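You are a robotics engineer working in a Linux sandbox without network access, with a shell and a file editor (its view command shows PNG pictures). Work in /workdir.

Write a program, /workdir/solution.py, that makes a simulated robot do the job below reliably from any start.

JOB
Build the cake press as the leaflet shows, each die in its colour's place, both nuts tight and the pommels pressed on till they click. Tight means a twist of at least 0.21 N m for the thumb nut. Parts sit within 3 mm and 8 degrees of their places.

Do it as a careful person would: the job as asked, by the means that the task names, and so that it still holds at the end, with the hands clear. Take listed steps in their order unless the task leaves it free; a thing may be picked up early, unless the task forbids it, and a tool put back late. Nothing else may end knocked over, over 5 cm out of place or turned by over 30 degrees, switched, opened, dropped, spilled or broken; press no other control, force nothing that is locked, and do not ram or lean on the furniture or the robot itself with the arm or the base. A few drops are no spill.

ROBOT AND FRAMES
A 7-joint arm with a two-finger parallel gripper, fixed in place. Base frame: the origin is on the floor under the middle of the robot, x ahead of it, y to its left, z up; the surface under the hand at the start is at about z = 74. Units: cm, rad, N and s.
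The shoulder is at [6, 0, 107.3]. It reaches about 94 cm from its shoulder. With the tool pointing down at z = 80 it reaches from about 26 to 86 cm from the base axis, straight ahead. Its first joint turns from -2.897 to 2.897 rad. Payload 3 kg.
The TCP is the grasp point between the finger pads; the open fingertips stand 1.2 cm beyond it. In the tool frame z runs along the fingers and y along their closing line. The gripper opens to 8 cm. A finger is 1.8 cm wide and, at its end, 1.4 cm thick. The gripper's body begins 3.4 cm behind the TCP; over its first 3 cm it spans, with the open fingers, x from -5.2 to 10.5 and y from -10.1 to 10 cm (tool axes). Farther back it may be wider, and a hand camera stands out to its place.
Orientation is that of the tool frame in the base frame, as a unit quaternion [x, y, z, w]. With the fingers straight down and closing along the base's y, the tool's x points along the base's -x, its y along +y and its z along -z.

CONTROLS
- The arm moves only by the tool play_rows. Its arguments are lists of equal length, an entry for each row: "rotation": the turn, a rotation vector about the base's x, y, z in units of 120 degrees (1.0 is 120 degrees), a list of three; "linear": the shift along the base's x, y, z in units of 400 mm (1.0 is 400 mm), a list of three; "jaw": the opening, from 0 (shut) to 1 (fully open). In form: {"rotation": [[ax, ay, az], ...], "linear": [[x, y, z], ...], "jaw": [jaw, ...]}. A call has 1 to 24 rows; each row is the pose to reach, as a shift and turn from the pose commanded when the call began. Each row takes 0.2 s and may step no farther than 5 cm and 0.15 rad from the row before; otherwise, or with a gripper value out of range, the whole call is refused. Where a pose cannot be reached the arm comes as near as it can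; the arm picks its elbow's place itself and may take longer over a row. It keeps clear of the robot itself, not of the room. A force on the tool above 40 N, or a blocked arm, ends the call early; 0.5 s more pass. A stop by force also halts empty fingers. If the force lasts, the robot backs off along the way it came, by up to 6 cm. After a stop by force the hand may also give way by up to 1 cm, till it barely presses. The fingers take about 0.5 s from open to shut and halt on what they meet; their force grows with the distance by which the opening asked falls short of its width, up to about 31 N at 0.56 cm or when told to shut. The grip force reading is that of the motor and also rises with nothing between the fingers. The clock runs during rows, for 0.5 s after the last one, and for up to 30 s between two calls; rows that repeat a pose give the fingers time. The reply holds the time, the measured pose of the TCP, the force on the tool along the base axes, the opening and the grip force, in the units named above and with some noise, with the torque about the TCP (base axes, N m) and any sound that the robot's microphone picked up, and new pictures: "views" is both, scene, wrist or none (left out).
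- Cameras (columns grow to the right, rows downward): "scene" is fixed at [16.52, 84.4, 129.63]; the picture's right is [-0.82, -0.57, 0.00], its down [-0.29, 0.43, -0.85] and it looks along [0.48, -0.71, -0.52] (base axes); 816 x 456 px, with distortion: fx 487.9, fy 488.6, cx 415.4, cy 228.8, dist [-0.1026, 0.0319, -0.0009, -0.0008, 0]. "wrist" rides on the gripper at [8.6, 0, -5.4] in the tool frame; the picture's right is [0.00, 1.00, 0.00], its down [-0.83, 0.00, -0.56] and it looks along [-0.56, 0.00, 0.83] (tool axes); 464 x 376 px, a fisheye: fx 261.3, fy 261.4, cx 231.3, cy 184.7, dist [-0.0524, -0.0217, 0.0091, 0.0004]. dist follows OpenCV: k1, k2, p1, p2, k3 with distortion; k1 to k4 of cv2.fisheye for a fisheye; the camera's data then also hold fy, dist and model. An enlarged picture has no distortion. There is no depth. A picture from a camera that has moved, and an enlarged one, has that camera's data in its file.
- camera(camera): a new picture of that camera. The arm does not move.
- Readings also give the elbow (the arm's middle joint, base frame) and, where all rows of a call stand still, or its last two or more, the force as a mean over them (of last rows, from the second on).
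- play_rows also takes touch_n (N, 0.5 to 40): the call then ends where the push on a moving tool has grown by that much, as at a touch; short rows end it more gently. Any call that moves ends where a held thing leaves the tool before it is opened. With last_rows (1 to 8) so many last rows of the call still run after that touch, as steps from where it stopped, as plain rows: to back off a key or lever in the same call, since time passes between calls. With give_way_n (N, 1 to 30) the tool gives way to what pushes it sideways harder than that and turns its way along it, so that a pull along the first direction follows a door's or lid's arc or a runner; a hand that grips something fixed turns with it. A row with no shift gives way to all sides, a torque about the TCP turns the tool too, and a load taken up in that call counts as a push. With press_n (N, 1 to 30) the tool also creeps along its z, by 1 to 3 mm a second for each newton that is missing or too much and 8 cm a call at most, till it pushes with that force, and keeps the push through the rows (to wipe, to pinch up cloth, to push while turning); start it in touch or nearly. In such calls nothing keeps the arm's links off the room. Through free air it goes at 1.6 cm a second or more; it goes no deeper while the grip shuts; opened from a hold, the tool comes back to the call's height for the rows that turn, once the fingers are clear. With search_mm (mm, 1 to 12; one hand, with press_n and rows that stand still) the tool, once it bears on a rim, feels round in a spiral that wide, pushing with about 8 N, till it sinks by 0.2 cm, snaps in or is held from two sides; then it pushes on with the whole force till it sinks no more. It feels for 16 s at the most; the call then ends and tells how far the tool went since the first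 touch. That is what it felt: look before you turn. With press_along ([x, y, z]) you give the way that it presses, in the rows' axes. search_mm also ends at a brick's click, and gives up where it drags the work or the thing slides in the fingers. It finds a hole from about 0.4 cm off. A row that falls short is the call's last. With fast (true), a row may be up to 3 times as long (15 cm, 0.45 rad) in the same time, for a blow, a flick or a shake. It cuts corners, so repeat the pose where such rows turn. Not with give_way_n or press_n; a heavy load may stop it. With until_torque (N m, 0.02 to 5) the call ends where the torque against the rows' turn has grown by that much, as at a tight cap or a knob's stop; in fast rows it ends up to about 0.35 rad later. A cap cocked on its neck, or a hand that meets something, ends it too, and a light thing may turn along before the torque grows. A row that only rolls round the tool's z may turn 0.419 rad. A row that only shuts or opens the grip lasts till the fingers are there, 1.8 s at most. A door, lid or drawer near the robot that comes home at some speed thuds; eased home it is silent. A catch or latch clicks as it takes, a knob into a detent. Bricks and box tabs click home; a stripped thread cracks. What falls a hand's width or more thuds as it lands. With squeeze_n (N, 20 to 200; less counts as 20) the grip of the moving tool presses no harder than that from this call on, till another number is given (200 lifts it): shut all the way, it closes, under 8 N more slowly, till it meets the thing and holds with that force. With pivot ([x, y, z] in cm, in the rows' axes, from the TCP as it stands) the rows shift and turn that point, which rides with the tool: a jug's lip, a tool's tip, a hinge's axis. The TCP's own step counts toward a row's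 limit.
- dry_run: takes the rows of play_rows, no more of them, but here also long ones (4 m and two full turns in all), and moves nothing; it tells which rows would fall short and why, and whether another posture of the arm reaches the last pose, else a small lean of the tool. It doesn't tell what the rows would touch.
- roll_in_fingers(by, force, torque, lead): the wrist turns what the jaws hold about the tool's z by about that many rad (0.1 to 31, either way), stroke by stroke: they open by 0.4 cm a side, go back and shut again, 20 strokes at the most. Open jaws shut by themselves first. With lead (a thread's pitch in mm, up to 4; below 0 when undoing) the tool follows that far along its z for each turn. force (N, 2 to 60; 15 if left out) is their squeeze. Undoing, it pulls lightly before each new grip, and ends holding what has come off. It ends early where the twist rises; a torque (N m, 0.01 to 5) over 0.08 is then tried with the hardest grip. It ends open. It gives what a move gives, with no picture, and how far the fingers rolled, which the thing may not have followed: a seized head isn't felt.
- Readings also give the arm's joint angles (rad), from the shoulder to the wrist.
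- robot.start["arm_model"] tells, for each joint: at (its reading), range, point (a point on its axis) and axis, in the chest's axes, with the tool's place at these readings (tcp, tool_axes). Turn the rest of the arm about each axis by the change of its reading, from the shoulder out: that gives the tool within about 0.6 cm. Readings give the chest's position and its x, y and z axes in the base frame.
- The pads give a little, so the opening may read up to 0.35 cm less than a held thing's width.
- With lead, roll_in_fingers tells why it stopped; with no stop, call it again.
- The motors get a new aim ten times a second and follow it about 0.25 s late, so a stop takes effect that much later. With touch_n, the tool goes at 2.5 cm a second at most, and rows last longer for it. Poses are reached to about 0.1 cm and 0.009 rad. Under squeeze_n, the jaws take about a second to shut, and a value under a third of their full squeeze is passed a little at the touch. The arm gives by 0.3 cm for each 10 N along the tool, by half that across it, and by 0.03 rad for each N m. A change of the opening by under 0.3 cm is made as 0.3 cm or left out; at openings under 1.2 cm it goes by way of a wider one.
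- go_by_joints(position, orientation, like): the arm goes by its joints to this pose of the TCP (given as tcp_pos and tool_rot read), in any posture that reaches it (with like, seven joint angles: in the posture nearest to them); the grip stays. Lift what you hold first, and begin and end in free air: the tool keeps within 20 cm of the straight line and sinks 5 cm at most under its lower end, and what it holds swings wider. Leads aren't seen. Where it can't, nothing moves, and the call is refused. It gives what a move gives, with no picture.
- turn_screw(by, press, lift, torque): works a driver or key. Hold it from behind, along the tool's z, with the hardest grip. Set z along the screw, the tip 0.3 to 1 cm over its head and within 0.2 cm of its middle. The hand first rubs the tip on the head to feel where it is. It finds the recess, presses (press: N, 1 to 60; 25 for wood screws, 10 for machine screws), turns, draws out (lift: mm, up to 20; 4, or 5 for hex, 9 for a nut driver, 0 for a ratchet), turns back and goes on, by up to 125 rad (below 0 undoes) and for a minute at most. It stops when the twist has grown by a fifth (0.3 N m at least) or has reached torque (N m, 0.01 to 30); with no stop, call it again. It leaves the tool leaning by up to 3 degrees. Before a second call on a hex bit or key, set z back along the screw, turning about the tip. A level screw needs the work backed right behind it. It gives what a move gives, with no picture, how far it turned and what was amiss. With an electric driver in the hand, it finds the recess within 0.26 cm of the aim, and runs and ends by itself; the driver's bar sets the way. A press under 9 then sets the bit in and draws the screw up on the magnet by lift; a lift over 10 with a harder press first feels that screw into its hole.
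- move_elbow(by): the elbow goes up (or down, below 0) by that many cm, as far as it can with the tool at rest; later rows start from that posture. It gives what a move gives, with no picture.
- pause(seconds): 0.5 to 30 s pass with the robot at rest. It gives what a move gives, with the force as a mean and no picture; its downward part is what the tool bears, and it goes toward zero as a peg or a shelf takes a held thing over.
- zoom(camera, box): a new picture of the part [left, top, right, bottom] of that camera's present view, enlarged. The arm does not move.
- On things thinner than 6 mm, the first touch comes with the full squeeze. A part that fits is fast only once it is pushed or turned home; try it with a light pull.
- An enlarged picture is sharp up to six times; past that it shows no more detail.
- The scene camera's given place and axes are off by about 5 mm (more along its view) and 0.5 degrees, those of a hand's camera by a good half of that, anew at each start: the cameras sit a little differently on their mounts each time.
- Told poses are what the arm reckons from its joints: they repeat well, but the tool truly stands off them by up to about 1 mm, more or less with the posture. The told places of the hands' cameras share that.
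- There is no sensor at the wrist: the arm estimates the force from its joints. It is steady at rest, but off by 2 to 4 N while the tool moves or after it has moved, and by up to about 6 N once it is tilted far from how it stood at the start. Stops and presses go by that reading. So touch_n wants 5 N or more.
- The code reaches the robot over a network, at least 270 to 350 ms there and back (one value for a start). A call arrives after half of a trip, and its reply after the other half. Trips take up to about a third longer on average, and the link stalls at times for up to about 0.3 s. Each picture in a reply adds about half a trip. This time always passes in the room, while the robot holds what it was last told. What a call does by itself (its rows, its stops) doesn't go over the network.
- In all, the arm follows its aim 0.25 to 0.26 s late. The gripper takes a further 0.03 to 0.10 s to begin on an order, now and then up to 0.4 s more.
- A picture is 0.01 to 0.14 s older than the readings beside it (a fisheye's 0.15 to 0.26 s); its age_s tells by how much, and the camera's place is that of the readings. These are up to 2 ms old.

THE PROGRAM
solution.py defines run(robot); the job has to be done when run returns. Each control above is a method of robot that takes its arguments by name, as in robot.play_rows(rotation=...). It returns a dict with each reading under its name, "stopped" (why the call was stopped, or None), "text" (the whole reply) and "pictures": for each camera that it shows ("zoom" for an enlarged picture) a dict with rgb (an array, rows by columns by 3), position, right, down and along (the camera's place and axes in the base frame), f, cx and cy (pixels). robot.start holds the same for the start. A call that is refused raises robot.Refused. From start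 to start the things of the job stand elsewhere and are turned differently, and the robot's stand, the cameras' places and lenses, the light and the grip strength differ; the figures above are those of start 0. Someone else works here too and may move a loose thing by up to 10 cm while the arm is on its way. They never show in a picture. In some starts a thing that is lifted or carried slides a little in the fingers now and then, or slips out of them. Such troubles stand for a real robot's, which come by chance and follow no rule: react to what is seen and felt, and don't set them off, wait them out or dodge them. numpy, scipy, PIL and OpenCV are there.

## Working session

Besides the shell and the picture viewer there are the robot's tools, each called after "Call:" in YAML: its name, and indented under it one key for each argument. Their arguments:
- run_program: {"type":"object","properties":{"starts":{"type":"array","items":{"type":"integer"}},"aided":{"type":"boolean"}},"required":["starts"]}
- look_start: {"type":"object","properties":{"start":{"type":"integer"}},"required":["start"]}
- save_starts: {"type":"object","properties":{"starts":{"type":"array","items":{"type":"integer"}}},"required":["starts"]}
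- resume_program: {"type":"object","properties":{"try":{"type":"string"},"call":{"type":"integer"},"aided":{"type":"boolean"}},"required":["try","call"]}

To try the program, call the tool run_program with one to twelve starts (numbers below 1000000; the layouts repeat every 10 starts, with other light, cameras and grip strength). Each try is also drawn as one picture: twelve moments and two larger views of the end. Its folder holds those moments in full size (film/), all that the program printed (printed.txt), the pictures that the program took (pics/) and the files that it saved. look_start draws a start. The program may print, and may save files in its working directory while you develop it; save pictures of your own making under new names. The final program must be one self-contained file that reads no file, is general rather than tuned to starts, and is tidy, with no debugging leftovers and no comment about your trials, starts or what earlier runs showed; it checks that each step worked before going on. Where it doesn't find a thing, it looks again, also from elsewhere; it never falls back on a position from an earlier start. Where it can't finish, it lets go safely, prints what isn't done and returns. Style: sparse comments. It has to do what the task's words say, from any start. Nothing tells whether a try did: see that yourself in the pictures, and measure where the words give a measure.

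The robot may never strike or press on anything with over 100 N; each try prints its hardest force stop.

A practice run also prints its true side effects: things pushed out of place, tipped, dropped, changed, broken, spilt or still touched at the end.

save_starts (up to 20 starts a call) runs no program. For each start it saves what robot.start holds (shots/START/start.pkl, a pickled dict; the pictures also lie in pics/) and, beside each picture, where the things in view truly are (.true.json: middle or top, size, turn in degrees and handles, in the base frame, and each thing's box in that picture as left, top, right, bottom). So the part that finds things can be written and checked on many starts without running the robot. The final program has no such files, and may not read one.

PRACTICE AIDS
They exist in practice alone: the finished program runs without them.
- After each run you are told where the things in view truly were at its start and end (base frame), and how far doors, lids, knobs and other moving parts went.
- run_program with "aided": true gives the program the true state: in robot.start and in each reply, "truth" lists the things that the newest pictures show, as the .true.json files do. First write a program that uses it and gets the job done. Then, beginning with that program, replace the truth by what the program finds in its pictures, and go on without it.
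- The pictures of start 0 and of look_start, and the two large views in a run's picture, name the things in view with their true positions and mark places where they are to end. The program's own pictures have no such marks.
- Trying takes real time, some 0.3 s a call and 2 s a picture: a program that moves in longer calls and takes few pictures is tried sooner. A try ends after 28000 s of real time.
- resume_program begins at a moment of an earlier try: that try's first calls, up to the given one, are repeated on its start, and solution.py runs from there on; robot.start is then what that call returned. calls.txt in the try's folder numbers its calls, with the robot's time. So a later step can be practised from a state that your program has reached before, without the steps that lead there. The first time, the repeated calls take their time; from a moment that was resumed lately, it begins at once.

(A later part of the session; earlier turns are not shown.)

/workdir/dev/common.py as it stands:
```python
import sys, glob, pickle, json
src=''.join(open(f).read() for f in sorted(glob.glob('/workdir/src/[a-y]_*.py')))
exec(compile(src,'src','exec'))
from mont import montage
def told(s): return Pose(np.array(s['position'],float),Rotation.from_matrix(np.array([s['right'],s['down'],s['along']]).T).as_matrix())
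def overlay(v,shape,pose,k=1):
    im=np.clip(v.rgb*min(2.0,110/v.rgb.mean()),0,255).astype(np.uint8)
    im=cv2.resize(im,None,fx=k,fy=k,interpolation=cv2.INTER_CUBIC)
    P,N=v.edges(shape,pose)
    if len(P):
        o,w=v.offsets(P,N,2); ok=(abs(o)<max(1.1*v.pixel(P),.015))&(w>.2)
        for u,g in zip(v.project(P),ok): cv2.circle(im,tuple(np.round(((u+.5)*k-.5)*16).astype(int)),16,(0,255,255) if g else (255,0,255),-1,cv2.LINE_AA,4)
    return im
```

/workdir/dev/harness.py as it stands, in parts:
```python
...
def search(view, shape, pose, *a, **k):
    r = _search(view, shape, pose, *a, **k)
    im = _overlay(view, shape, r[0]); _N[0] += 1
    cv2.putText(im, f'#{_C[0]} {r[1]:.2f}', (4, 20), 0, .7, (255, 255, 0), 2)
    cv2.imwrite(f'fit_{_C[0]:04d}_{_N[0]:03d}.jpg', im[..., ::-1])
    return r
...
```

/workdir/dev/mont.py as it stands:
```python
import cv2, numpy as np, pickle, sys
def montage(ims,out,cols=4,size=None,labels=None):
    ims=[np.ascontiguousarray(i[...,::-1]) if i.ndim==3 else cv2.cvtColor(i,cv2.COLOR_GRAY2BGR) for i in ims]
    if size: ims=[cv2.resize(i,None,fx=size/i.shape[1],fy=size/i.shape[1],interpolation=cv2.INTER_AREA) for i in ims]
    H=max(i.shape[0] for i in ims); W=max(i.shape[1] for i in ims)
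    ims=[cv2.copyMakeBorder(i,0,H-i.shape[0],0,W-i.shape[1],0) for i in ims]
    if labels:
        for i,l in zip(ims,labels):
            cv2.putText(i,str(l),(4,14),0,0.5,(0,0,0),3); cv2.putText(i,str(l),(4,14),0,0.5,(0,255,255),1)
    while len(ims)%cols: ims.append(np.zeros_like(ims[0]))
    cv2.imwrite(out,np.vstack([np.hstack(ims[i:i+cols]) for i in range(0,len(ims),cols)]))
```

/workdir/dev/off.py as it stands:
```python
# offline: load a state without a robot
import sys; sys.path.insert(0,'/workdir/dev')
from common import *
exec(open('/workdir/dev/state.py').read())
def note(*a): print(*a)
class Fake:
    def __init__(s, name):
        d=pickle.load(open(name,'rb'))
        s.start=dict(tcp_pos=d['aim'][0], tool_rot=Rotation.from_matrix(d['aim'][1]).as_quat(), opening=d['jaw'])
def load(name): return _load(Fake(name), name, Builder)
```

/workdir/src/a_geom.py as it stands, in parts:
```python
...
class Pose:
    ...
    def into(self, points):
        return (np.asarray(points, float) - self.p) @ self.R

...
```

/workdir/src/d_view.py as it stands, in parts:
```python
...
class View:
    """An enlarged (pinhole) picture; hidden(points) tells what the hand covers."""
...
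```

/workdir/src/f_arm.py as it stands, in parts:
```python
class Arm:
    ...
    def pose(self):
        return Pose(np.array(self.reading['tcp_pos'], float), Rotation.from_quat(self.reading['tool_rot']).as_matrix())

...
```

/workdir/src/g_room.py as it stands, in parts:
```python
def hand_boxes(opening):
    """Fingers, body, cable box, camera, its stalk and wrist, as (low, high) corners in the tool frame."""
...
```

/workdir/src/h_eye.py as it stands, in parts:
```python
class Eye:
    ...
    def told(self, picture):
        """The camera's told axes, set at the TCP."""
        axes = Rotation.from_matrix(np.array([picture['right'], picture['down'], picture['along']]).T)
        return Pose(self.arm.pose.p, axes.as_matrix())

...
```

```bash
cd /workdir; awk '/checkpoint state13/{f=1} f' runs/022_start1/log.txt | grep -v -E "^(tool_rot|ft_torque|joint angles|elbow|chest|clock)" | sed 's/dict_keys([^)]*)//' | cut -c1-330 | head -120
```

```text
#375 checkpoint state13.pkl
#380 sight bush 0.932 [0.007 0.002 0.018] -0 [95 0 -0]
#383 grip 2.45 27.6
#385 hold bush 0.969 [0.04 0.004 2.077] [0.037 0.004 -0.039] [0.143 0.232 0] 2.45
#387 target bush 0.98 [0.031 -0.102 0.027] 47.508
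#390 hold bush 0.966 [0.032 0.005 2.087] [-0.008 0.001 0.01] [-0.1 0.065 0] 2.45
#394 lowered bush 0.163 [0.036 -0.053 0.163] [0 -0.9 2]
#395 pushed 0.143 [-0.006 -0.053 0.143]  low a turn about the tool's z of: [3.491, -3.316]
stopped in row 11: the force on the tool changed by as much as was asked; the commanded pose now lies on the row's line, as far along as the tool got
#399 seated bush 0.735 [-0.062 0.031 0.056]
#399 checkpoint state14.pkl
#404 sight thumb nut 0.658 [0.076 0.02 0.024] -0 [-15 0 -0]
#407 grip 3.13 28.1
#409 hold thumb nut 0.735 [0.142 0.002 1.48] [0.168 0.002 -0.054] [-0.08 1.446 -0.001] 3.13
#411 target thumb nut 0.688 [0.007 -0.001 -0.023] 35.831
#414 hold thumb nut 0.757 [0.131 0.009 1.49] [-0.012 0.006 0.01] [-0.063 0.049 -0] 3.13
#417 lowered thumb nut 0.827 [-0.034 -0.012 0.851] [0.2 -1.3 0.4]
#418 rolled 6.28  clock: 800.0
tcp_pos: [63.13, 5.94, 84.98]
wrist_force: [-0.4, 0.0, -0.2]
mean force: [-0.28, -0.01, -0.2]
opening: 4.86
grasp_force: 0.1
fingers rolled: 6.283
strokes: 4
#420 seated thumb nut 0.683 [-0.042 0.055 0.638]
#422 rolled 12.56  clock: 845.4
tcp_pos: [63.08, 5.86, 84.64]
wrist_force: [0.0, -0.9, -0.2]
mean force: [0.39, -0.96, -0.02]
opening: 4.83
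grasp_force: 0.1
fingers rolled: 12.566
strokes: 5
#424 seated thumb nut 0.662 [0.048 -0.029 0.441]
#426 rolled 25  clock: 911.7
tcp_pos: [63.1, 5.9, 84.6]
wrist_force: [0.7, -0.9, 0.9]
mean force: [0.74, -0.71, 0.93]
opening: 4.86
grasp_force: 0.0
fingers rolled: 15.533
strokes: 6
#428 seated thumb nut 0.642 [0.012 -0.008 0.145]
#430 rolled 25  clock: 969.0
tcp_pos: [63.02, 5.91, 84.3]
wrist_force: [-0.3, 0.0, -0.5]
mean force: [-0.24, 0.05, -0.38]
opening: 4.76
grasp_force: 0.1
fingers rolled: 6.336
strokes: 6
stopped: the twist at the wrist rose to the torque asked for
#432 seated thumb nut 0.665 [0.003 -0.084 0.067]
#434 seated thumb nut 0.669 [0.013 -0.065 0.112]
#434 checkpoint state15.pkl
#437 inspect [67.428 56.453 73.986] [[bush 0.476]]
#440 sight thumb nut 0.646 [-0.103 0.018 0.035] -0 [15 0 -0]
#443 grip 3.13 28.3
#445 hold thumb nut 0.744 [0.054 -0.007 1.526] [0.071 -0.007 -0.018] [-0.059 1.495 -0.001] 3.13
#447 target thumb nut 0.765 [0.005 -0.043 -0.005] -22.699
#450 hold thumb nut 0.753 [0.064 -0.007 1.522] [0.009 -0 -0.004] [-0.007 0.055 -0] 3.13
#453 lowered thumb nut 0.827 [-0.06 0.055 0.832] [0.5 -1.4 1.5]
#454 rolled 6.28  clock: 1035.7
tcp_pos: [63.73, -21.01, 84.97]
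wrist_force: [0.9, 0.2, -0.3]
mean force: [0.97, 0.01, -0.26]
opening: 4.83
grasp_force: 0.0
fingers rolled: 6.283
strokes: 4
#456 seated thumb nut 0.679 [-0.018 -0.052 0.669]
#458 rolled 12.56  clock: 1089.8
tcp_pos: [63.73, -21.02, 84.9]
wrist_force: [1.2, 0.6, -0.9]
mean force: [1.19, 0.58, -0.85]
opening: 4.9
grasp_force: 0.0
fingers rolled: 12.566
strokes: 6
#460 seated thumb nut 0.661 [-0.017 -0.057 0.41]
#462 rolled 25  clock: 1158.0
tcp_pos: [63.72, -21.05, 84.21]
wrist_force: [1.8, -0.4, 0.4]
mean force: [2.03, -0.73, -0.04]
opening: 4.76
grasp_force: 0.1
fingers rolled: 17.628
strokes: 7
#464 seated thumb nut 0.684 [0.007 -0.058 0.078]
#466 rolled 25  clock: 1184.6
tcp_pos: [63.69, -21.0, 84.38]
wrist_force: [1.8, -0.9, -0.7]
mean force: [1.62, -0.85, -0.75]
opening: 4.76
grasp_force: 0.1
fingers rolled: 1.117
strokes: 3
stopped: the twist at the wrist rose to the torque asked for
#468 seated thumb nut 0.687 [-0.018 -0.091 0.067]
#470 seated thumb nut 0.668 [-0.022 -0.06 0.067]
#470 checkpoint state16.pkl
#475 sight pommel 0.823 [0.008 -0.029 0.019] 0 [5 0 -0]
#478 grip 2.86 27.3
#480 hold pommel 0.921 [0.003 -0.002 2.283] [0.076 -0.002 -0.018] [0.135 0.324 0] 2.86
#482 target pommel 0.993 [-0.002 0.054 0.025] 16.441
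#485 hold pommel 0.918 [0.012 -0.004 2.279] [0.009 -0.002 -0.005] [0.073 0.08 -0] 2.86
#488 lowered pommel 0.481 [0.018 0.003 0.457] [1.1 0 1.6]
#489 pushed 0.332 [0.12 0.035 0.307]  e tool's z of: [2.967, -4.014]
heard: snap
stopped in row 14: the force on the tool changed by as much as was asked; the commanded pose now lies on the row's line, as far along as the tool got
#493 seated pommel 0.754 [-0.022 -0.044 0.282]
#496 tapped [-0.044 0.021 0.1] low a turn about the tool's z of: [2.967, -4.014]
stopped in row 20: the force on the tool changed by as much as was asked; the commanded pose now lies on the row's line, as far along as the tool got
#498 seated pommel 0.699 [-0.032 0.037 0.303]
#498 checkpoint state17.pkl
#503 sight pommel 0.837 [0.103 -0.073 -0.035] 0 [15 0 -0]
#506 grip 2.89 29
#508 hold pommel 0.9 [0.064 -0.007 2.246] [0.062 -0.007 -0.039] [0.083 0.379 0] 2.89
#510 target pommel 0.991 [0.103 0.057 0.017] 23.816
```

```bash
cd /workdir && grep -m1 -o "dict_keys([^)]*)" runs/022_start1/log.txt; grep "rolled" runs/022_start1/log.txt | grep -o "dict_keys([^)]*)" | sort | uniq -c;  grep "pushed" runs/022_start1/log.txt | grep -o "dict_keys([^)]*)" | sort | uniq -c; for s in 1 2 3 5; do echo "=== $s"; awk '/checkpoint state14/{f=1} f' runs/022_start$s/log.txt | grep -E "lowered|pushed|searched|tapped|heard|fingers rolled|strokes|^stopped:|seated|hold thumb" | sed 's/dict_keys.*//; s/\] .*turn about.*/]/' | sed 's/thumb nut//; s/fingers rolled/R/; s/^#[0-9]* //' | tr '\n' ';' | cut -c1-2600; echo; done; cat runs/022_start*/texts.txt | grep -E "^heard" | sort | uniq -c
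```

```text
dict_keys(['stopped', 'text', 'clock', 'tcp_pos', 'tool_rot', 'wrist_force', 'ft_torque', 'opening', 'grasp_force', 'joint angles', 'elbow', "joints allow a turn about the tool's z of", 'chest position', 'chest axes', 'stopped in row 20', 'pictures'])
      8 dict_keys(['stopped', 'text', 'clock', 'tcp_pos', 'tool_rot', 'wrist_force', 'mean force', 'ft_torque', 'opening', 'grasp_force', 'joint angles', 'elbow', 'chest position', 'chest axes', 'fingers rolled', 'strokes', 'pictures'])
      1 dict_keys(['stopped', 'text', 'clock', 'tcp_pos', 'tool_rot', 'wrist_force', 'ft_torque', 'opening', 'grasp_force', 'joint angles', 'elbow', "joints allow a turn about the tool's z of", 'chest position', 'chest axes', 'heard', 'stopped in row 14', 'pictures'])
      1 dict_keys(['stopped', 'text', 'clock', 'tcp_pos', 'tool_rot', 'wrist_force', 'ft_torque', 'opening', 'grasp_force', 'joint angles', 'elbow', "joints allow a turn about the tool's z of", 'chest position', 'chest axes', 'heard', 'stopped in row 15', 'pictures'])
      1 dict_keys(['stopped', 'text', 'clock', 'tcp_pos', 'tool_rot', 'wrist_force', 'ft_torque', 'opening', 'grasp_force', 'joint angles', 'elbow', "joints allow a turn about the tool's z of", 'chest position', 'chest axes', 'heard', 'stopped in row 18', 'pictures'])
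      2 dict_keys(['stopped', 'text', 'clock', 'tcp_pos', 'tool_rot', 'wrist_force', 'ft_torque', 'opening', 'grasp_force', 'joint angles', 'elbow', "joints allow a turn about the tool's z of", 'chest position', 'chest axes', 'stopped in row 11', 'pictures'])
      1 dict_keys(['stopped', 'text', 'clock', 'tcp_pos', 'tool_rot', 'wrist_force', 'ft_torque', 'opening', 'grasp_force', 'joint angles', 'elbow', "joints allow a turn about the tool's z of", 'chest position', 'chest axes', 'stopped in row 20', 'pictures'])
      2 dict_keys(['stopped', 'text', 'clock', 'tcp_pos', 'tool_rot', 'wrist_force', 'ft_torque', 'opening', 'grasp_force', 'joint angles', 'elbow', "joints allow a turn about the tool's z of", 'chest position', 'chest axes', 'stopped in row 21', 'pictures'])
=== 1
hold  0.735 [0.142 0.002 1.48] [0.168 0.002 -0.054] [-0.08 1.446 -0.001] 3.13;hold  0.757 [0.131 0.009 1.49] [-0.012 0.006 0.01] [-0.063 0.049 -0] 3.13;lowered  0.827 [-0.034 -0.012 0.851] [0.2 -1.3 0.4];rolled 6.28 ;R: 6.283;strokes: 4;seated  0.683 [-0.042 0.055 0.638];rolled 12.56 ;R: 12.566;strokes: 5;seated  0.662 [0.048 -0.029 0.441];rolled 25 ;R: 15.533;strokes: 6;seated  0.642 [0.012 -0.008 0.145];rolled 25 ;R: 6.336;strokes: 6;stopped: the twist at the wrist rose to the torque asked for;seated  0.665 [0.003 -0.084 0.067];seated  0.669 [0.013 -0.065 0.112];hold  0.744 [0.054 -0.007 1.526] [0.071 -0.007 -0.018] [-0.059 1.495 -0.001] 3.13;hold  0.753 [0.064 -0.007 1.522] [0.009 -0 -0.004] [-0.007 0.055 -0] 3.13;lowered  0.827 [-0.06 0.055 0.832] [0.5 -1.4 1.5];rolled 6.28 ;R: 6.283;strokes: 4;seated  0.679 [-0.018 -0.052 0.669];rolled 12.56 ;R: 12.566;strokes: 6;seated  0.661 [-0.017 -0.057 0.41];rolled 25 ;R: 17.628;strokes: 7;seated  0.684 [0.007 -0.058 0.078];rolled 25 ;R: 1.117;strokes: 3;stopped: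 the twist at the wrist rose to the torque asked for;seated  0.687 [-0.018 -0.091 0.067];seated  0.668 [-0.022 -0.06 0.067];lowered pommel 0.481 [0.018 0.003 0.457] [1.1 0 1.6];pushed 0.332 [0.12 0.035 0.307] ;heard: snap;seated pommel 0.754 [-0.022 -0.044 0.282];tapped [-0.044 0.021 0.1];seated pommel 0.699 [-0.032 0.037 0.303];lowered pommel 1.325 [0.065 0.032 1.308] [0.9 -0.1 1.2];pushed 0.385 [0.158 0.075 0.368] ;heard: snap;seated pommel 0.764 [0.037 -0.021 0.372];tapped [-0.02 -0.037 0.09];seated pommel 0.734 [-0.008 0.023 0.364];lowered pommel 0.462 [0.025 -0 0.446] [0.8 -0.4 2.3];pushed 0.332 [0.093 -0.014 0.316] ;heard: snap;seated pommel 0.786 [0.009 -0.099 0.327];tapped [-0.099 -0.011 0.09] urn about the tool's z of: [3.316, -3.491];seated pommel 0.736 [0.01 0.054 0.299];

=== 2
hold  0.776 [0.285 -0.001 1.475] [0.096 -0.001 -0.04] [0.021 0.763 0.002] 3.15;hold  0.752 [0.264 -0.001 1.487] [-0.02 0.001 0.011] [-0.02 -0.013 0] 3.15;hold  0.744 [0.045 0.002 1.523] [0.106 0.002 -0.058] [-0.146 0.933 -0.001] 3.15;hold  0.723 [0.059 0.004 1.511] [0.014 0.002 -0.012] [0.067 0.156 -0] 3.15;lowered  1.328 [-0.003 -0.027 1.342] [0.1 -2.4 0];rolled 6.28 ;R: 6.283;strokes: 4;seated  0.669 [-0.038 -0.04 0.673];rolled 12.56 ;R: 12.566;strokes: 6;seated  0.637 [-0.012 -0.081 0.433];rolled 25 ;R: 18.326;strokes: 7;seated  0.674 [-0.051 -0.097 0.075];rolled 25 ;R: 3.578;strokes: 4;stopped: the twist at the wrist rose to the torque asked for;seated  0.637 [0.03 -0.196 0.039];seated  0.656 [-0.02 -0.176 0.007];hold  0.728 [0.085 0.005 1.523] [0.087 0.005 -0.022] [0.096 1.286 -0] 3.1;hold  0.706 [0.084 -0 1.528] [-0.001 -0.005 0.005] [0.074 0.025 -0] 3.1;lowered  1.34 [0.007 -0.023 1.354] [-1.8 -1.7 1];rolled 6.28 ;R: 6.283;strokes: 3;seated  0.634 [-0.059 -0.012 0.73];rolled 12.56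 ;R: 12.566;strokes: 5;seated  0.648 [-0.07 -0.032 0.501];rolled 25 ;R: 15.882;strokes: 6;seated  0.651 [-0.085 -0.021 0.174];rolled 25 ;R: 6.353;strokes: 5;stopped: the twist at the wrist rose to the torque asked for;seated  0.654 [0.026 -0.165 0.031];seated  0.637 [0.019 -0.156 0.042];lowered pommel 0.446 [0.004 -0.011 0.44] [-1.7 -1.5 0.9];pushed 0.306 [0.056 0.005 0.299] ;heard: snap;seated pommel 0.694 [-0.045 0.001 0.274];tapped [0.004 0.045 0.12] urn about the tool's z of: [2.967, -4.014];seated pommel 0.709 [0.022 -0.009 0.311];lowered pommel 1.33 [0.031 0.036 1.329] [-2.6 -0.9 3.1];pushed 0.36 [0.101 0.056 0.359] ;heard: snap;seated pommel 0.615 [-0.038 -0.031 0.359];tapped [-0.029 0.04 0.16];seated pommel 0.65 [0.027 0.036 0.44];lowered pommel 0.419 [0.003 -0.026 0.43] [-0.9 0 2.5];pushed 0.299 [0.097 -0.088 0.31] ;heard: snap;seated pommel 0.916 [-0.005 -0.113 0.298];tapped [-0.113 0.011 0.1];seated pommel 0.882 [-0.025 -0.042 0.282];

=== 3
hold  0.749 [0.128 -0.018 1.438] [0.101 -0.018 -0.082] [0.066 1.178 -0] 3.12;hold  0.744 [0.113 -0.019 1.447] [-0.015 -0 0.009] [-0.027 -0.027 -0] 3.12;lowered  1.311 [0.008 -0.003 1.323] [0.6 0.5 -0.9];rolled 6.28 ;R: 6.283;strokes: 4;seated  0.645 [0.051 0.023 0.618];rolled 12.56 ;R: 12.566;strokes: 6;seated  0.659 [0.065 0.02 0.367];rolled 25 ;R: 17.628;strokes: 7;seated  0.668 [0.01 0.043 0.028];rolled 25 ;R: 3.648;strokes: 5;stopped: the twist at the wrist rose to the torque asked for;seated  0.687 [0.041 -0.007 -0.014];seated  0.616 [0.011 -0.022 -0.005];hold  0.735 [0.111 -0.014 1.503] [0.114 -0.014 -0.039] [-0.04 1.351 -0.001] 3.12;hold  0.743 [0.1 -0.013 1.508] [-0.011 0.001 0.005] [-0.043 -0.136 -0] 3.12;lowered  0.79 [-0.076 -0.061 0.776] [-1.5 -1.7 -0.1];rolled 6.28 ;R: 6.283;strokes: 4;seated  0.631 [-0.029 -0.007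 0.634];rolled 12.56 ;R: 12.566;strokes: 6;seated  0.677 [-0.064 -0.027 0.4];rolled 25 ;R: 18.326;strokes: 7;seated  0.591 [0.069 0.089 0.023];rolled 25 ;R: 0.716;strokes: 2;stopped: the twist at the wrist rose to the torque asked for;seated  0.67 [-0.025 -0.055 0.012];seated  0.65 [-0.017 -0.035 0.003];lowered pommel 0.512 [0.042 0.001 0.509] [1.2 -0.2 0];pushed 0.372 [0.13 -0.003 0.368] ;heard: snap;seated pommel 0.713 [0.055 0.039 0.208];tapped [0.044 0.051 0.1];seated pommel 0.726 [0.031 0.027 0.294];lowered pommel 0.401 [0.091 0.007 0.401] [1.2 -0.2 0.7];pushed 0.271 [0.088 0.006 0.271] ;heard: snap;seated pommel 0.921 [-0.092 0.048 0.262];tapped [-0.101 0.025 0.08] urn about the tool's z of: [2.269, -3.316];seated pommel 0.889 [-0.023 0.047 0.243];lowered pommel 0.427 [0.057 0.015 0.425] [1 0.9 0.7];pushed 0.268 [0.124 0.044 0.265] ;heard: snap;seated pommel 0.889 [-0.081 0.015 0.271];tapped [-0.083 -0.004 0.09];seated pommel 0.897 [0.037 -0.008 0.299];

=== 5
hold  0.781 [0.049 -0.016 1.554] [0.051 -0.016 -0.025] [-0.024 1.45 -0] 3.03;hold  0.811 [0.036 -0.017 1.565] [-0.013 -0.001 0.011] [-0.045 -0.015 0] 3.03;lowered  1.344 [-0.021 0.004 1.364] [-2.1 -0.8 0.7];rolled 6.28 ;R: 6.283;strokes: 4;seated  0.638 [0.076 -0.048 0.711];rolled 12.56 ;R: 12.566;strokes: 6;seated  0.671 [0.088 -0.035 0.465];rolled 25 ;R: 18.5;strokes: 7;seated  0.672 [-0.011 -0.009 0.089];rolled 25 ;R: 3.211;strokes: 4;stopped: the twist at the wrist rose to the torque asked for;seated  0.624 [0.077 -0.039 0.054];seated  0.638 [0.083 -0.056 0.063];hold  0.723 [0.087 -0.005 1.522] [0.067 -0.005 -0.02] [-0.17 1.192 -0.002] 3.11;hold  0.746 [0.092 -0.004 1.523] [0.005 0.001 0.001] [-0.126 0.15 -0] 3.11;lowered  1.305 [-0.008 -0.047 1.3] [-1.3 0 -0.2];rolled 6.28 ;R: 6.283;strokes: 3;seated  0.645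 [0 0.008 0.714];rolled 12.56 ;R: 12.566;strokes: 5;seated  0.646 [0.002 0.019 0.481];rolled 25 ;R: 15.882;strokes: 6;seated  0.648 [-0.006 0.04 0.154];rolled 25 ;R: 6.353;strokes: 5;stopped: the twist at the wrist rose to the torque asked for;seated  0.67 [0.048 -0.027 0.021];seated  0.663 [0.029 -0.044 0.031];lowered pommel 0.477 [0.047 0.009 0.46] [-1.9 0.2 1.2];pushed 0.327 [0.163 0.014 0.31] ;heard: snap;seated pommel 0.654 [-0.039 0.068 0.347];tapped [0.069 0.037 0.16] urn about the tool's z of: [2.967, -3.84];seated pommel 0.593 [-0.05 0.176 0.314];lowered pommel 0.397 [0.084 -0.029 0.394] [-1.4 -2 0.5];pushed 0.318 [0.086 0.037 0.315] ;heard: snap;seated pommel 0.881 [0.031 -0.059 0.287];tapped [-0.06 -0.029 0.09] rn about the tool's z of: [2.967, -4.014];seated pommel 0.854 [0.028 0.053 0.287];lowered pommel 1.431 [-0.028 -0.031 1.405] [-1.7 0 -1.1];searched 0.481 None;pushed 0.411 [0.163 0.046 0.384] ;heard: snap;seated pommel 0.654 [-0.031 0.059 0.249];tapped [0.06 0.03 0.13];seated pommel 0.734 [0.02 0.135 0.267];

     12 heard: snap
```

```bash
cd /workdir && for s in 1 2 3 5; do echo "=== $s"; awk '/checkpoint state14/{exit} 1' runs/022_start$s/log.txt | grep -E "lowered|pushed|searched|tapped|seated" | sed 's/dict_keys.*//; s/^#[0-9]* //' | awk '/^lowered/{sub(/ \[.*/,""); printf "\n%s",$0; next} /^pushed/{printf " P%s",$2; next} /^seated/{sub(/seated [a-z ]*/,""); printf " S %s",$0; next} {printf " %s",$0}' | cut -c1-200; echo; done; sed -n '/^#32[4-9]/p;/^#33[0-9]/p' runs/022_start2/log.txt | cut -c1-160; sed -n '/^#8[89]/p;/^#9[0-9] /p;/^#1[012][0-9] /p' runs/022_start5/log.txt | cut -c1-160; sed -n 92,103p runs/022_start5/raw.txt | cut -c1-260
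```

```text
=== 1

lowered bed plate -0.007 S 0.988 [-0.01 0.021 -0.006]
lowered red die 0.019 S 0.929 [0.032 0.017 0.01]
lowered yellow die 0.026 S 0.934 [0.108 0.067 0.028]
lowered green die 0.034 S 0.927 [-0.045 0.034 0.013]
lowered tube -0.046 S 0.929 [0.02 0.029 -0.022]
lowered tube -0.031 S 0.803 [0.079 0.021 0]
lowered tube 0.027 S 0.847 [0.014 0.094 -0.034]
lowered plunger 1.317 P0.027 S 0.968 [-0.035 -0.083 0.048]
lowered plunger 1.4 P0.04 S 0.974 [0.054 0.013 0.026]
lowered plunger 1.4 P0.029 S 0.946 [0.048 -0.02 0.003]
lowered guide bar 0.054 S 0.777 [0.044 0.032 0.064]
lowered bush 0.156 P0.146 S 0.755 [-0.017 -0.013 0.004]
lowered bush 0.115 S 0.758 [0.009 0.007 0.062]
lowered bush 0.163 P0.143 S 0.735 [-0.062 0.031 0.056]

=== 2

lowered bed plate -0.055 S 0.996 [-0.016 -0.003 -0.027]
lowered red die -0.016 S 0.898 [0.02 -0.016 -0.037]
lowered yellow die -0.025 S 0.841 [-0.046 0.002 -0.045]
lowered green die 0.4 P-0.03 S 0.914 [-0.007 0.024 -0.059]
lowered tube -0.076 S 0.7 [0.003 0.026 -0.069]
lowered tube -0.074 S 0.758 [-0.031 0.036 -0.048]
lowered tube -0.071 S 0.742 [0.014 -0.071 -0.08]
lowered plunger 0.008 S 0.962 [0.029 0.048 0.002]
lowered plunger 1.29 P0.03 S 0.969 [0.072 0.011 0.001]
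lowered plunger 1.304 P0.014 S 0.944 [0.018 -0.038 0.043]
lowered guide bar 0.021 S 0.829 [0.005 0.036 0.081]
lowered bush 0.16 P0.16 S 0.709 [-0.031 0.059 0.005]
lowered bush 0.174 P0.154 S 0.729 [-0.036 -0.043 0.024]
lowered bush 0.186 P0.186 S 0.738 [0.055 0.01 0.047]

=== 3

lowered bed plate -0.036 S 0.986 [-0.028 0.015 -0.001]
lowered red die -0.031 S 0.915 [0.03 -0.038 -0.043]
lowered yellow die -0.003 S 0.863 [0.051 -0.024 -0.071]
lowered green die -0.034 S 0.93 [0.007 0.048 -0.069]
lowered tube -0.115 S 0.697 [0.069 -0.102 -0.134]
lowered tube -0.08 S 0.778 [0.023 0.024 -0.092]
lowered tube -0.08 S 0.78 [0.125 0.026 -0.068]
lowered plunger 1.105 P-0.025 S 0.956 [-0.037 -0.076 -0.012]
lowered plunger 1.292 P-0.008 S 0.942 [-0 -0.033 -0.079]
lowered plunger 1.255 P0.005 S 0.935 [-0.063 0.055 0.029]
lowered guide bar 0.065 S 0.808 [-0.047 0.035 0.069]
lowered bush 0.164 P0.144 S 0.723 [-0.015 -0.006 0.013]
lowered bush 0.124 P0.124 S 0.713 [-0.002 -0.011 0.024]
lowered bush 0.14 P0.11 S 0.735 [0.041 0.049 -0.011]

=== 5

lowered bed plate -0.038 S 0.96 [0.006 0.01 0.021]
lowered red die -0.01 S 0.906 [0.039 0.047 -0.027]
lowered yellow die -0.019 S 0.886 [0.067 0.046 -0.038]
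lowered green die 0.014 S 0.927 [0.031 0.029 -0.037]
lowered tube 0.723 searched -0.067 stopped in row 3: it sank and bears again, or is held from two sides; the commanded pose is now the measured one S 0.813 [-0.049 0.127 -0.059]
lowered tube -0.061 S 0.79 [0.042 0.008 -0.054]
lowered tube -0.053 S 0.79 [-0.033 0.101 -0.087]
lowered plunger 1.41 P0.04 S 0.932 [-0.025 -0.041 0.054]
lowered plunger 1.038 P0.028 S 0.968 [0.018 -0.024 0.055]
lowered plunger 1.309 P-0.001 S 0.931 [0.021 -0.028 -0]
lowered guide bar 0.016 S 0.715 [0.038 0.025 0.078]
lowered bush 0.175 P0.155 S 0.745 [-0.008 0.012 0.038]
lowered bush 0.194 P0.204 S 0.747 [-0.067 -0.021 0.006]
lowered bush 0.192 P0.192 S 0.748 [0.009 -0.022 0.046]

#324 seated guide bar 0.829 [0.005 0.036 0.081]
#324 checkpoint state11.pkl
#329 sight bush 0.049 [0.477 0.517 0.024] 0 [-10 0 -0]
#329 TROUBLE the bush is no longer where it was seen
#329 checkpoint trouble.pkl
#334 inspect [63.494 -15.226 74.071] [[bush 0.042]]
#335 inspect [58.396 -22.629 74.07] [[bush 0.747] [thumb nut 0.291]]
#338 sight bush 0.93 [-0.024 0.016 -0.038] 0 [15 0 -0]
#88 checkpoint state00.pkl
#93 sight bed plate 0.997 [-0.025 0.002 -0.02] 0.904 [83.186 0 -0]
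#96 sight bed plate 1 [0.028 0.033 0.019] 0.017 [84.086 0 -0]
#99 grip 5.74 32.2
#100 TROUBLE the hand met something on its way
#100 checkpoint trouble.pkl
#107 sight bed plate 1 [0.069 -0.069 -0.013] 0.451 [83.128 0 -0]
#110 sight bed plate 0.994 [0.018 0.023 -0.028] -0 [83.642 0 -0]
#113 grip 5.74 32.8
#115 hold bed plate 0.898 [0.069 -0.009 1.269] [0.013 -0.009 -0.011] [0.058 0.126 -0.036] 5.74
#118 hold bed plate 0.858 [0.071 -0.006 1.268] [0.002 0.004 -0.001] [-0.115 -0.016 -0.015] 5.74
#121 lowered bed plate -0.038 [0.002 0.014 -0.038] [-1.7 -1.3 -1.3]
#124 seated bed plate 0.96 [0.006 0.01 0.021]
#124 checkpoint state01.pkl
#92 play_rows 1 {'touch_n': 8} 156.6 [73.9 5.71 86.24] [-1.6 1 0.3] 7.29 0.1 [-0.15 0.675 0.271 1.669 -0.229 0.829 -1.314] None
#93 zoom 0 {'camera': 'wrist'} None
#94 play_rows 3 {} 158.8 [73.84 5.76 86.52] [-0.5 -0.6 0] 7.29 0 [-0.154 0.67 0.276 1.672 -0.23 0.833 -1.332] None
#95 play_rows 17 {'touch_n': 8} 163 [73.87 5.78 78.45] [-0.2 1.1 -0.8] 7.29 0 [-0.129 0.82 0.241 1.641 -0.269 0.712 -1.309] None
#96 zoom 0 {'camera': 'wrist'} None
#97 play_rows 1 {} 164.6 [73.86 5.77 78.45] [-0.1 1.1 -0.8] 7.29 0.1 [-0.129 0.82 0.241 1.642 -0.269 0.712 -1.309] None
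#98 play_rows 4 {'touch_n': 8} 166.3 [73.87 5.77 76.49] [-2.9 -0.6 0.2] 7.29 0.1 [-0.122 0.86 0.23 1.625 -0.278 0.688 -1.306] None
#99 play_rows 4 {} 168.1 [73.87 5.77 76.51] [-2.1 -0.5 0.6] 5.74 32.2 [-0.122 0.86 0.23 1.625 -0.278 0.688 -1.306] None
#100 play_rows 4 {'touch_n': 8} 169.8 [73.92 5.77 78.06] [-0.4 -1 -2.1] 0 22.2 [-0.127 0.829 0.239 1.637 -0.271 0.707 -1.309] stopped in row 4: the held thing left the tool; the commanded pose is now the measured one
#101 camera 0 {'camera': 'scene'} None
#102 play_rows 7 {'touch_n': 8} 172.6 [73.89 5.75 81.08] [-1.6 1.7 -2.4] 0 26.1 [-0.138 0.768 0.253 1.658 -0.258 0.745 -1.314] None
#103 play_rows 15 {} 176.5 [64.99 4.99 101.01] [1.1 0.1 0.2] 0 25.5 [-0.016 0.194 0.105 1.983 -0.021 0.967 0.012] None
```

```bash
cd /workdir && python - <<'E'
import glob,re,cv2,sys
sys.path.insert(0,'dev')
from mont import montage
fs=[]
for n in (404,409,411,420,432,434,475,480,493,498):
    fs+=glob.glob(f'runs/022_start1/fit_{n:04d}_*.jpg')
montage([cv2.imread(f)[...,::-1] for f in fs[:8]],'/tmp/m0.png',4,size=450)
E
cat dev/dims.py; ls runs/022_start1/pics | tail -5; cat runs/022_start1/pics/$(ls runs/022_start1/pics | grep json | tail -1)
```

```text
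from common import *
from scipy.spatial import cKDTree
def solve(items,P,sig,M0,iters=(6,4,3,2,2,2),free_mount=False,verbose=True):
    """items: (shot, fn(P)->(shape,pose)). P dict of params, sig dict of prior sigmas"""
    keys=list(sig); P0=dict(P); P=dict(P); M=M0
    for reach in iters:
        A=[];b=[];w=[];px=[]
        cache={}
        def get(fn,k):
            if (fn,k) not in cache:
                Q=dict(P)
                if k: Q[k]+=1e-3 if not k.endswith('yaw') else 1e-4
                cache[fn,k]=fn(Q)
            return cache[fn,k]
        for s,fn in items:
            v=s.setdefault('view',View(s,told(s))); v.pose=told(s)@M
            pts,nr=v.edges(*get(fn,None))
            if len(pts)<12: continue
            o,ww=v.offsets(pts,nr,reach*max(1,0.012/v.pixel(pts))**.5); J=np.zeros((len(pts),len(keys)+6))
            for j,k in enumerate(keys):
                p1,_=v.edges(*get(fn,k)); d,i=cKDTree(p1).query(pts)
                J[:,j]=((p1[i]-pts)*nr).sum(1)/(1e-3 if not k.endswith('yaw') else 1e-4); ww=ww*(d<0.01)
            J[:,-6:]=-np.hstack([nr@v.pose.R,np.cross(pts-v.pose.p,nr)@v.pose.R])
            A.append(J);b.append(o);w.append(ww);px.append(np.full(len(o),max(v.pixel(pts),.015)))
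        A,b,w,px=(np.concatenate(x) for x in (A,b,w,px))
        pr=np.array([sig[k] for k in keys]+([.5]*3+[.02]*3 if free_mount else [1e-6]*6))
        st=robust(A,b,w,pr,np.array([P[k]-P0[k] for k in keys]+[0]*6),px*(0.8+.4*reach))
        for k,d in zip(keys,st): P[k]+=d
        M=M@Pose(st[-6:-3],turn(st[-3:]))
    res=b-A@st
    if verbose: print(" ".join(f"{k}={P[k]:.3f}" for k in keys),'inl',round(float(np.mean(abs(res)<px)),2))
    if free_mount: print('mount',np.round(M.p,3),np.round(np.degrees(turn_of(M.R)),3))
    return P,M
def show(items,P,M,out,cols=4,size=None):
    ims=[]
    for s,fn in items:
        v=View(s,told(s)@M); ims.append(overlay(v,*fn(P)))
    montage(ims,out,cols,size=size)
M0=Pose(np.array([0.05,-0.15,0.27]),turn(np.radians([-0.1,0.3,-0.3])))
601_zoom.png
609_zoom.json
609_zoom.png
614_zoom.json
614_zoom.png
{"position": [55.72, -19.07, 95.48], "right": [-0.4143, 0.9102, -0.0006], "down": [0.7499, 0.3418, 0.5663], "along": [0.5156, 0.2341, -0.8242], "f": 1008.9, "cx": 250.1, "cy": 10.9, "age_s": 0.184}
```

View /tmp/m0.png

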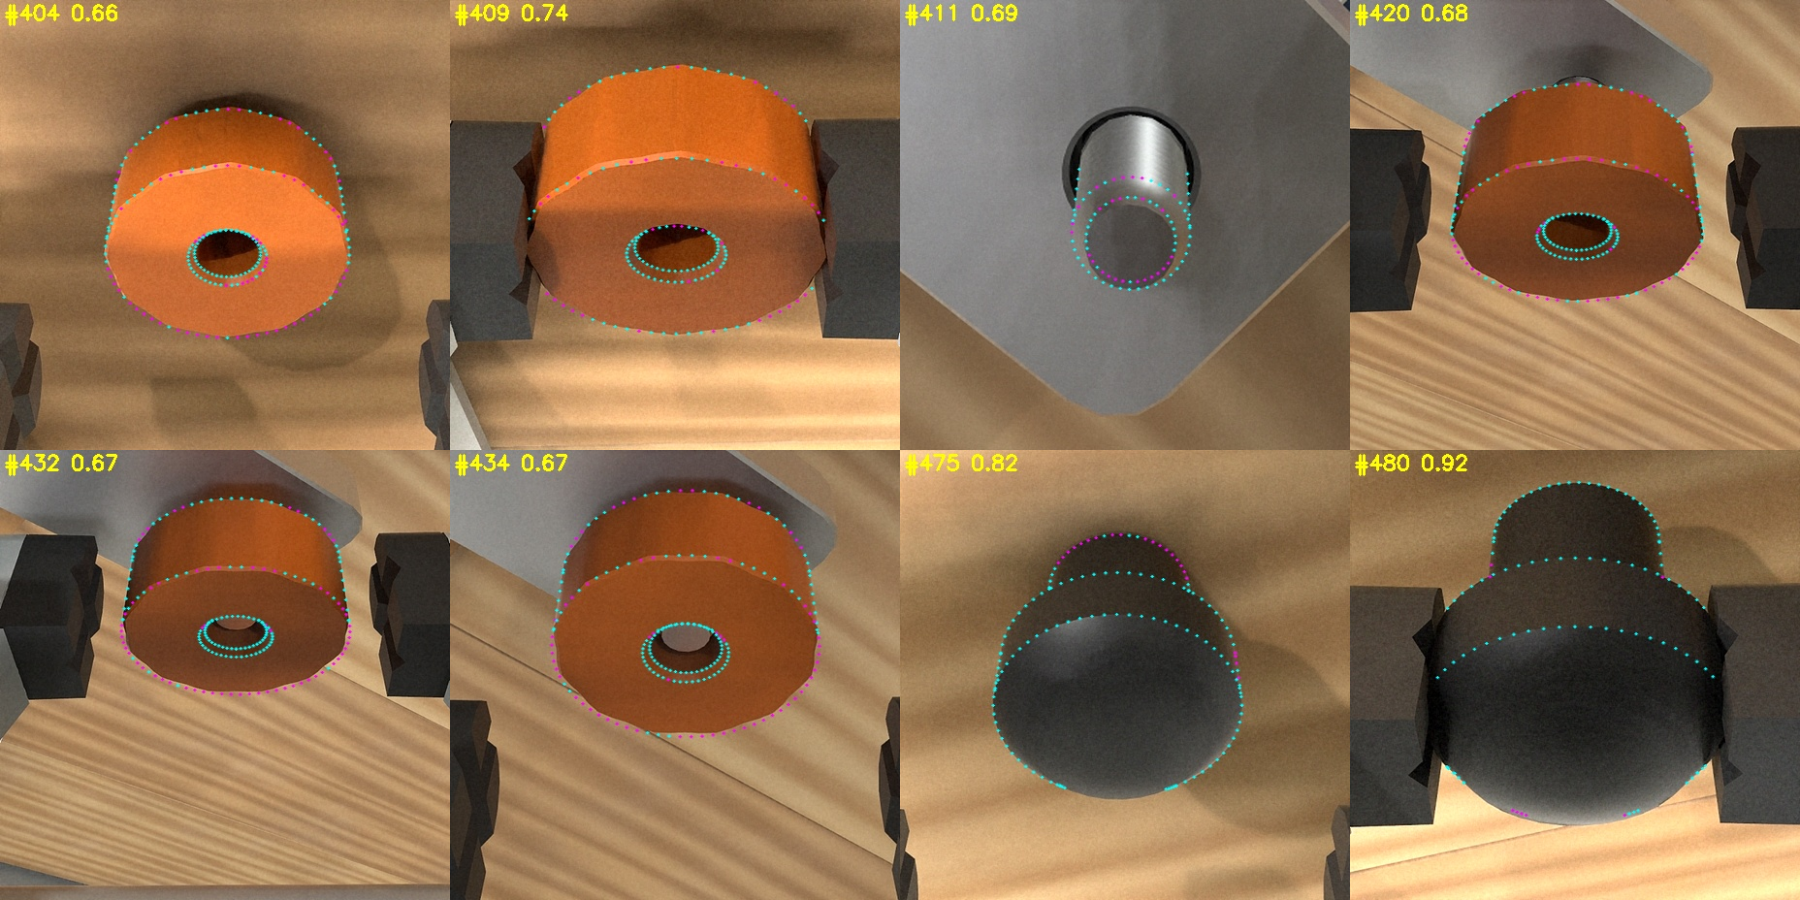

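```bash
cd /workdir && grep -h -o '"name": "thumb nut"[^}]*' shots/*/pics/*.true.json | head -2; cat > dev/pics.py <<'E'
# offline access to a run's enlarged pictures by call number
import sys; sys.path.insert(0,'/workdir/dev')
exec(open('/workdir/dev/off.py').read())
import re, os
from PIL import Image
def views(run):
    calls=[]; tcp=None
    for l in open(f'{run}/raw.txt'):
        n=int(l.split()[0][1:])
        if ' zoom ' in l: calls.append((n,tcp,op))
        elif ' camera ' not in l:
            m=re.search(r'\} [\d.]+ \[([^\]]*)\] \[[^\]]*\] ([\d.]+)',l); tcp=np.array(m.group(1).split(),float); op=float(m.group(2))
    fs=sorted(glob.glob(f'{run}/pics/*_zoom.png'),key=lambda f:int(os.path.basename(f).split('_')[0]))
    assert len(fs)==len(calls),(len(fs),len(calls))
    d=pickle.load(open(sorted(glob.glob(f'{run}/state*.pkl'))[-1],'rb')); mount=Pose(*d['mount'])
    def get(n):
        i=[c[0] for c in calls].index(n); s=json.load(open(fs[i][:-3]+'json')); s['rgb']=np.array(Image.open(fs[i]).convert('RGB'))
        t=Pose(calls[i][1],told(s).R); hand=Pose(t.p,t.R@d['axes'].T); cam=t@mount
        boxes=hand_boxes(calls[i][2])[:6]+np.array([[-0.08],[0.08]]); eye=hand.into(cam.p)
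        def hidden(places):
            rays = hand.into(places) - eye
            cuts = (boxes[:, :, None] - eye) / np.where(np.abs(rays) < 1e-9, 1e-9, rays)
            enter, leave = cuts.min(1).max(-1), cuts.max(1).min(-1)
            return ((enter < np.minimum(leave, 1)) & (leave > 0)).any(0)
        v=View(s,cam,hidden); v.hand=hand
        return v
    return get,d
def centre_at(v,z):
    r=v.pose.R@np.r_[(v.size/2-v.centre)/v.f,1]; return v.pose.p+r*(z-v.pose.p[2])/r[2]
E
python - <<'E'
exec(open('/workdir/dev/pics.py').read())
get,d=views('/workdir/runs/022_start3')
log=open('/workdir/runs/022_start3/log.txt').read()
ns=[int(n) for n in re.findall(r'#(\d+) (?:sight|hold|target) thumb nut',log)]
ims=[get(n).rgb.astype(np.uint8) for n in ns[:3]]
get,d=views('/workdir/runs/022_start2')
log=open('/workdir/runs/022_start2/log.txt').read()
ns=[int(n) for n in re.findall(r'#(\d+) (?:sight|hold|target) thumb nut',log)]
ims+=[get(n).rgb.astype(np.uint8) for n in ns[:3]]
print(ims[0].shape)
montage(ims,'/tmp/m0.png',3,size=560)
E
```

```text
(464, 464, 3)
```

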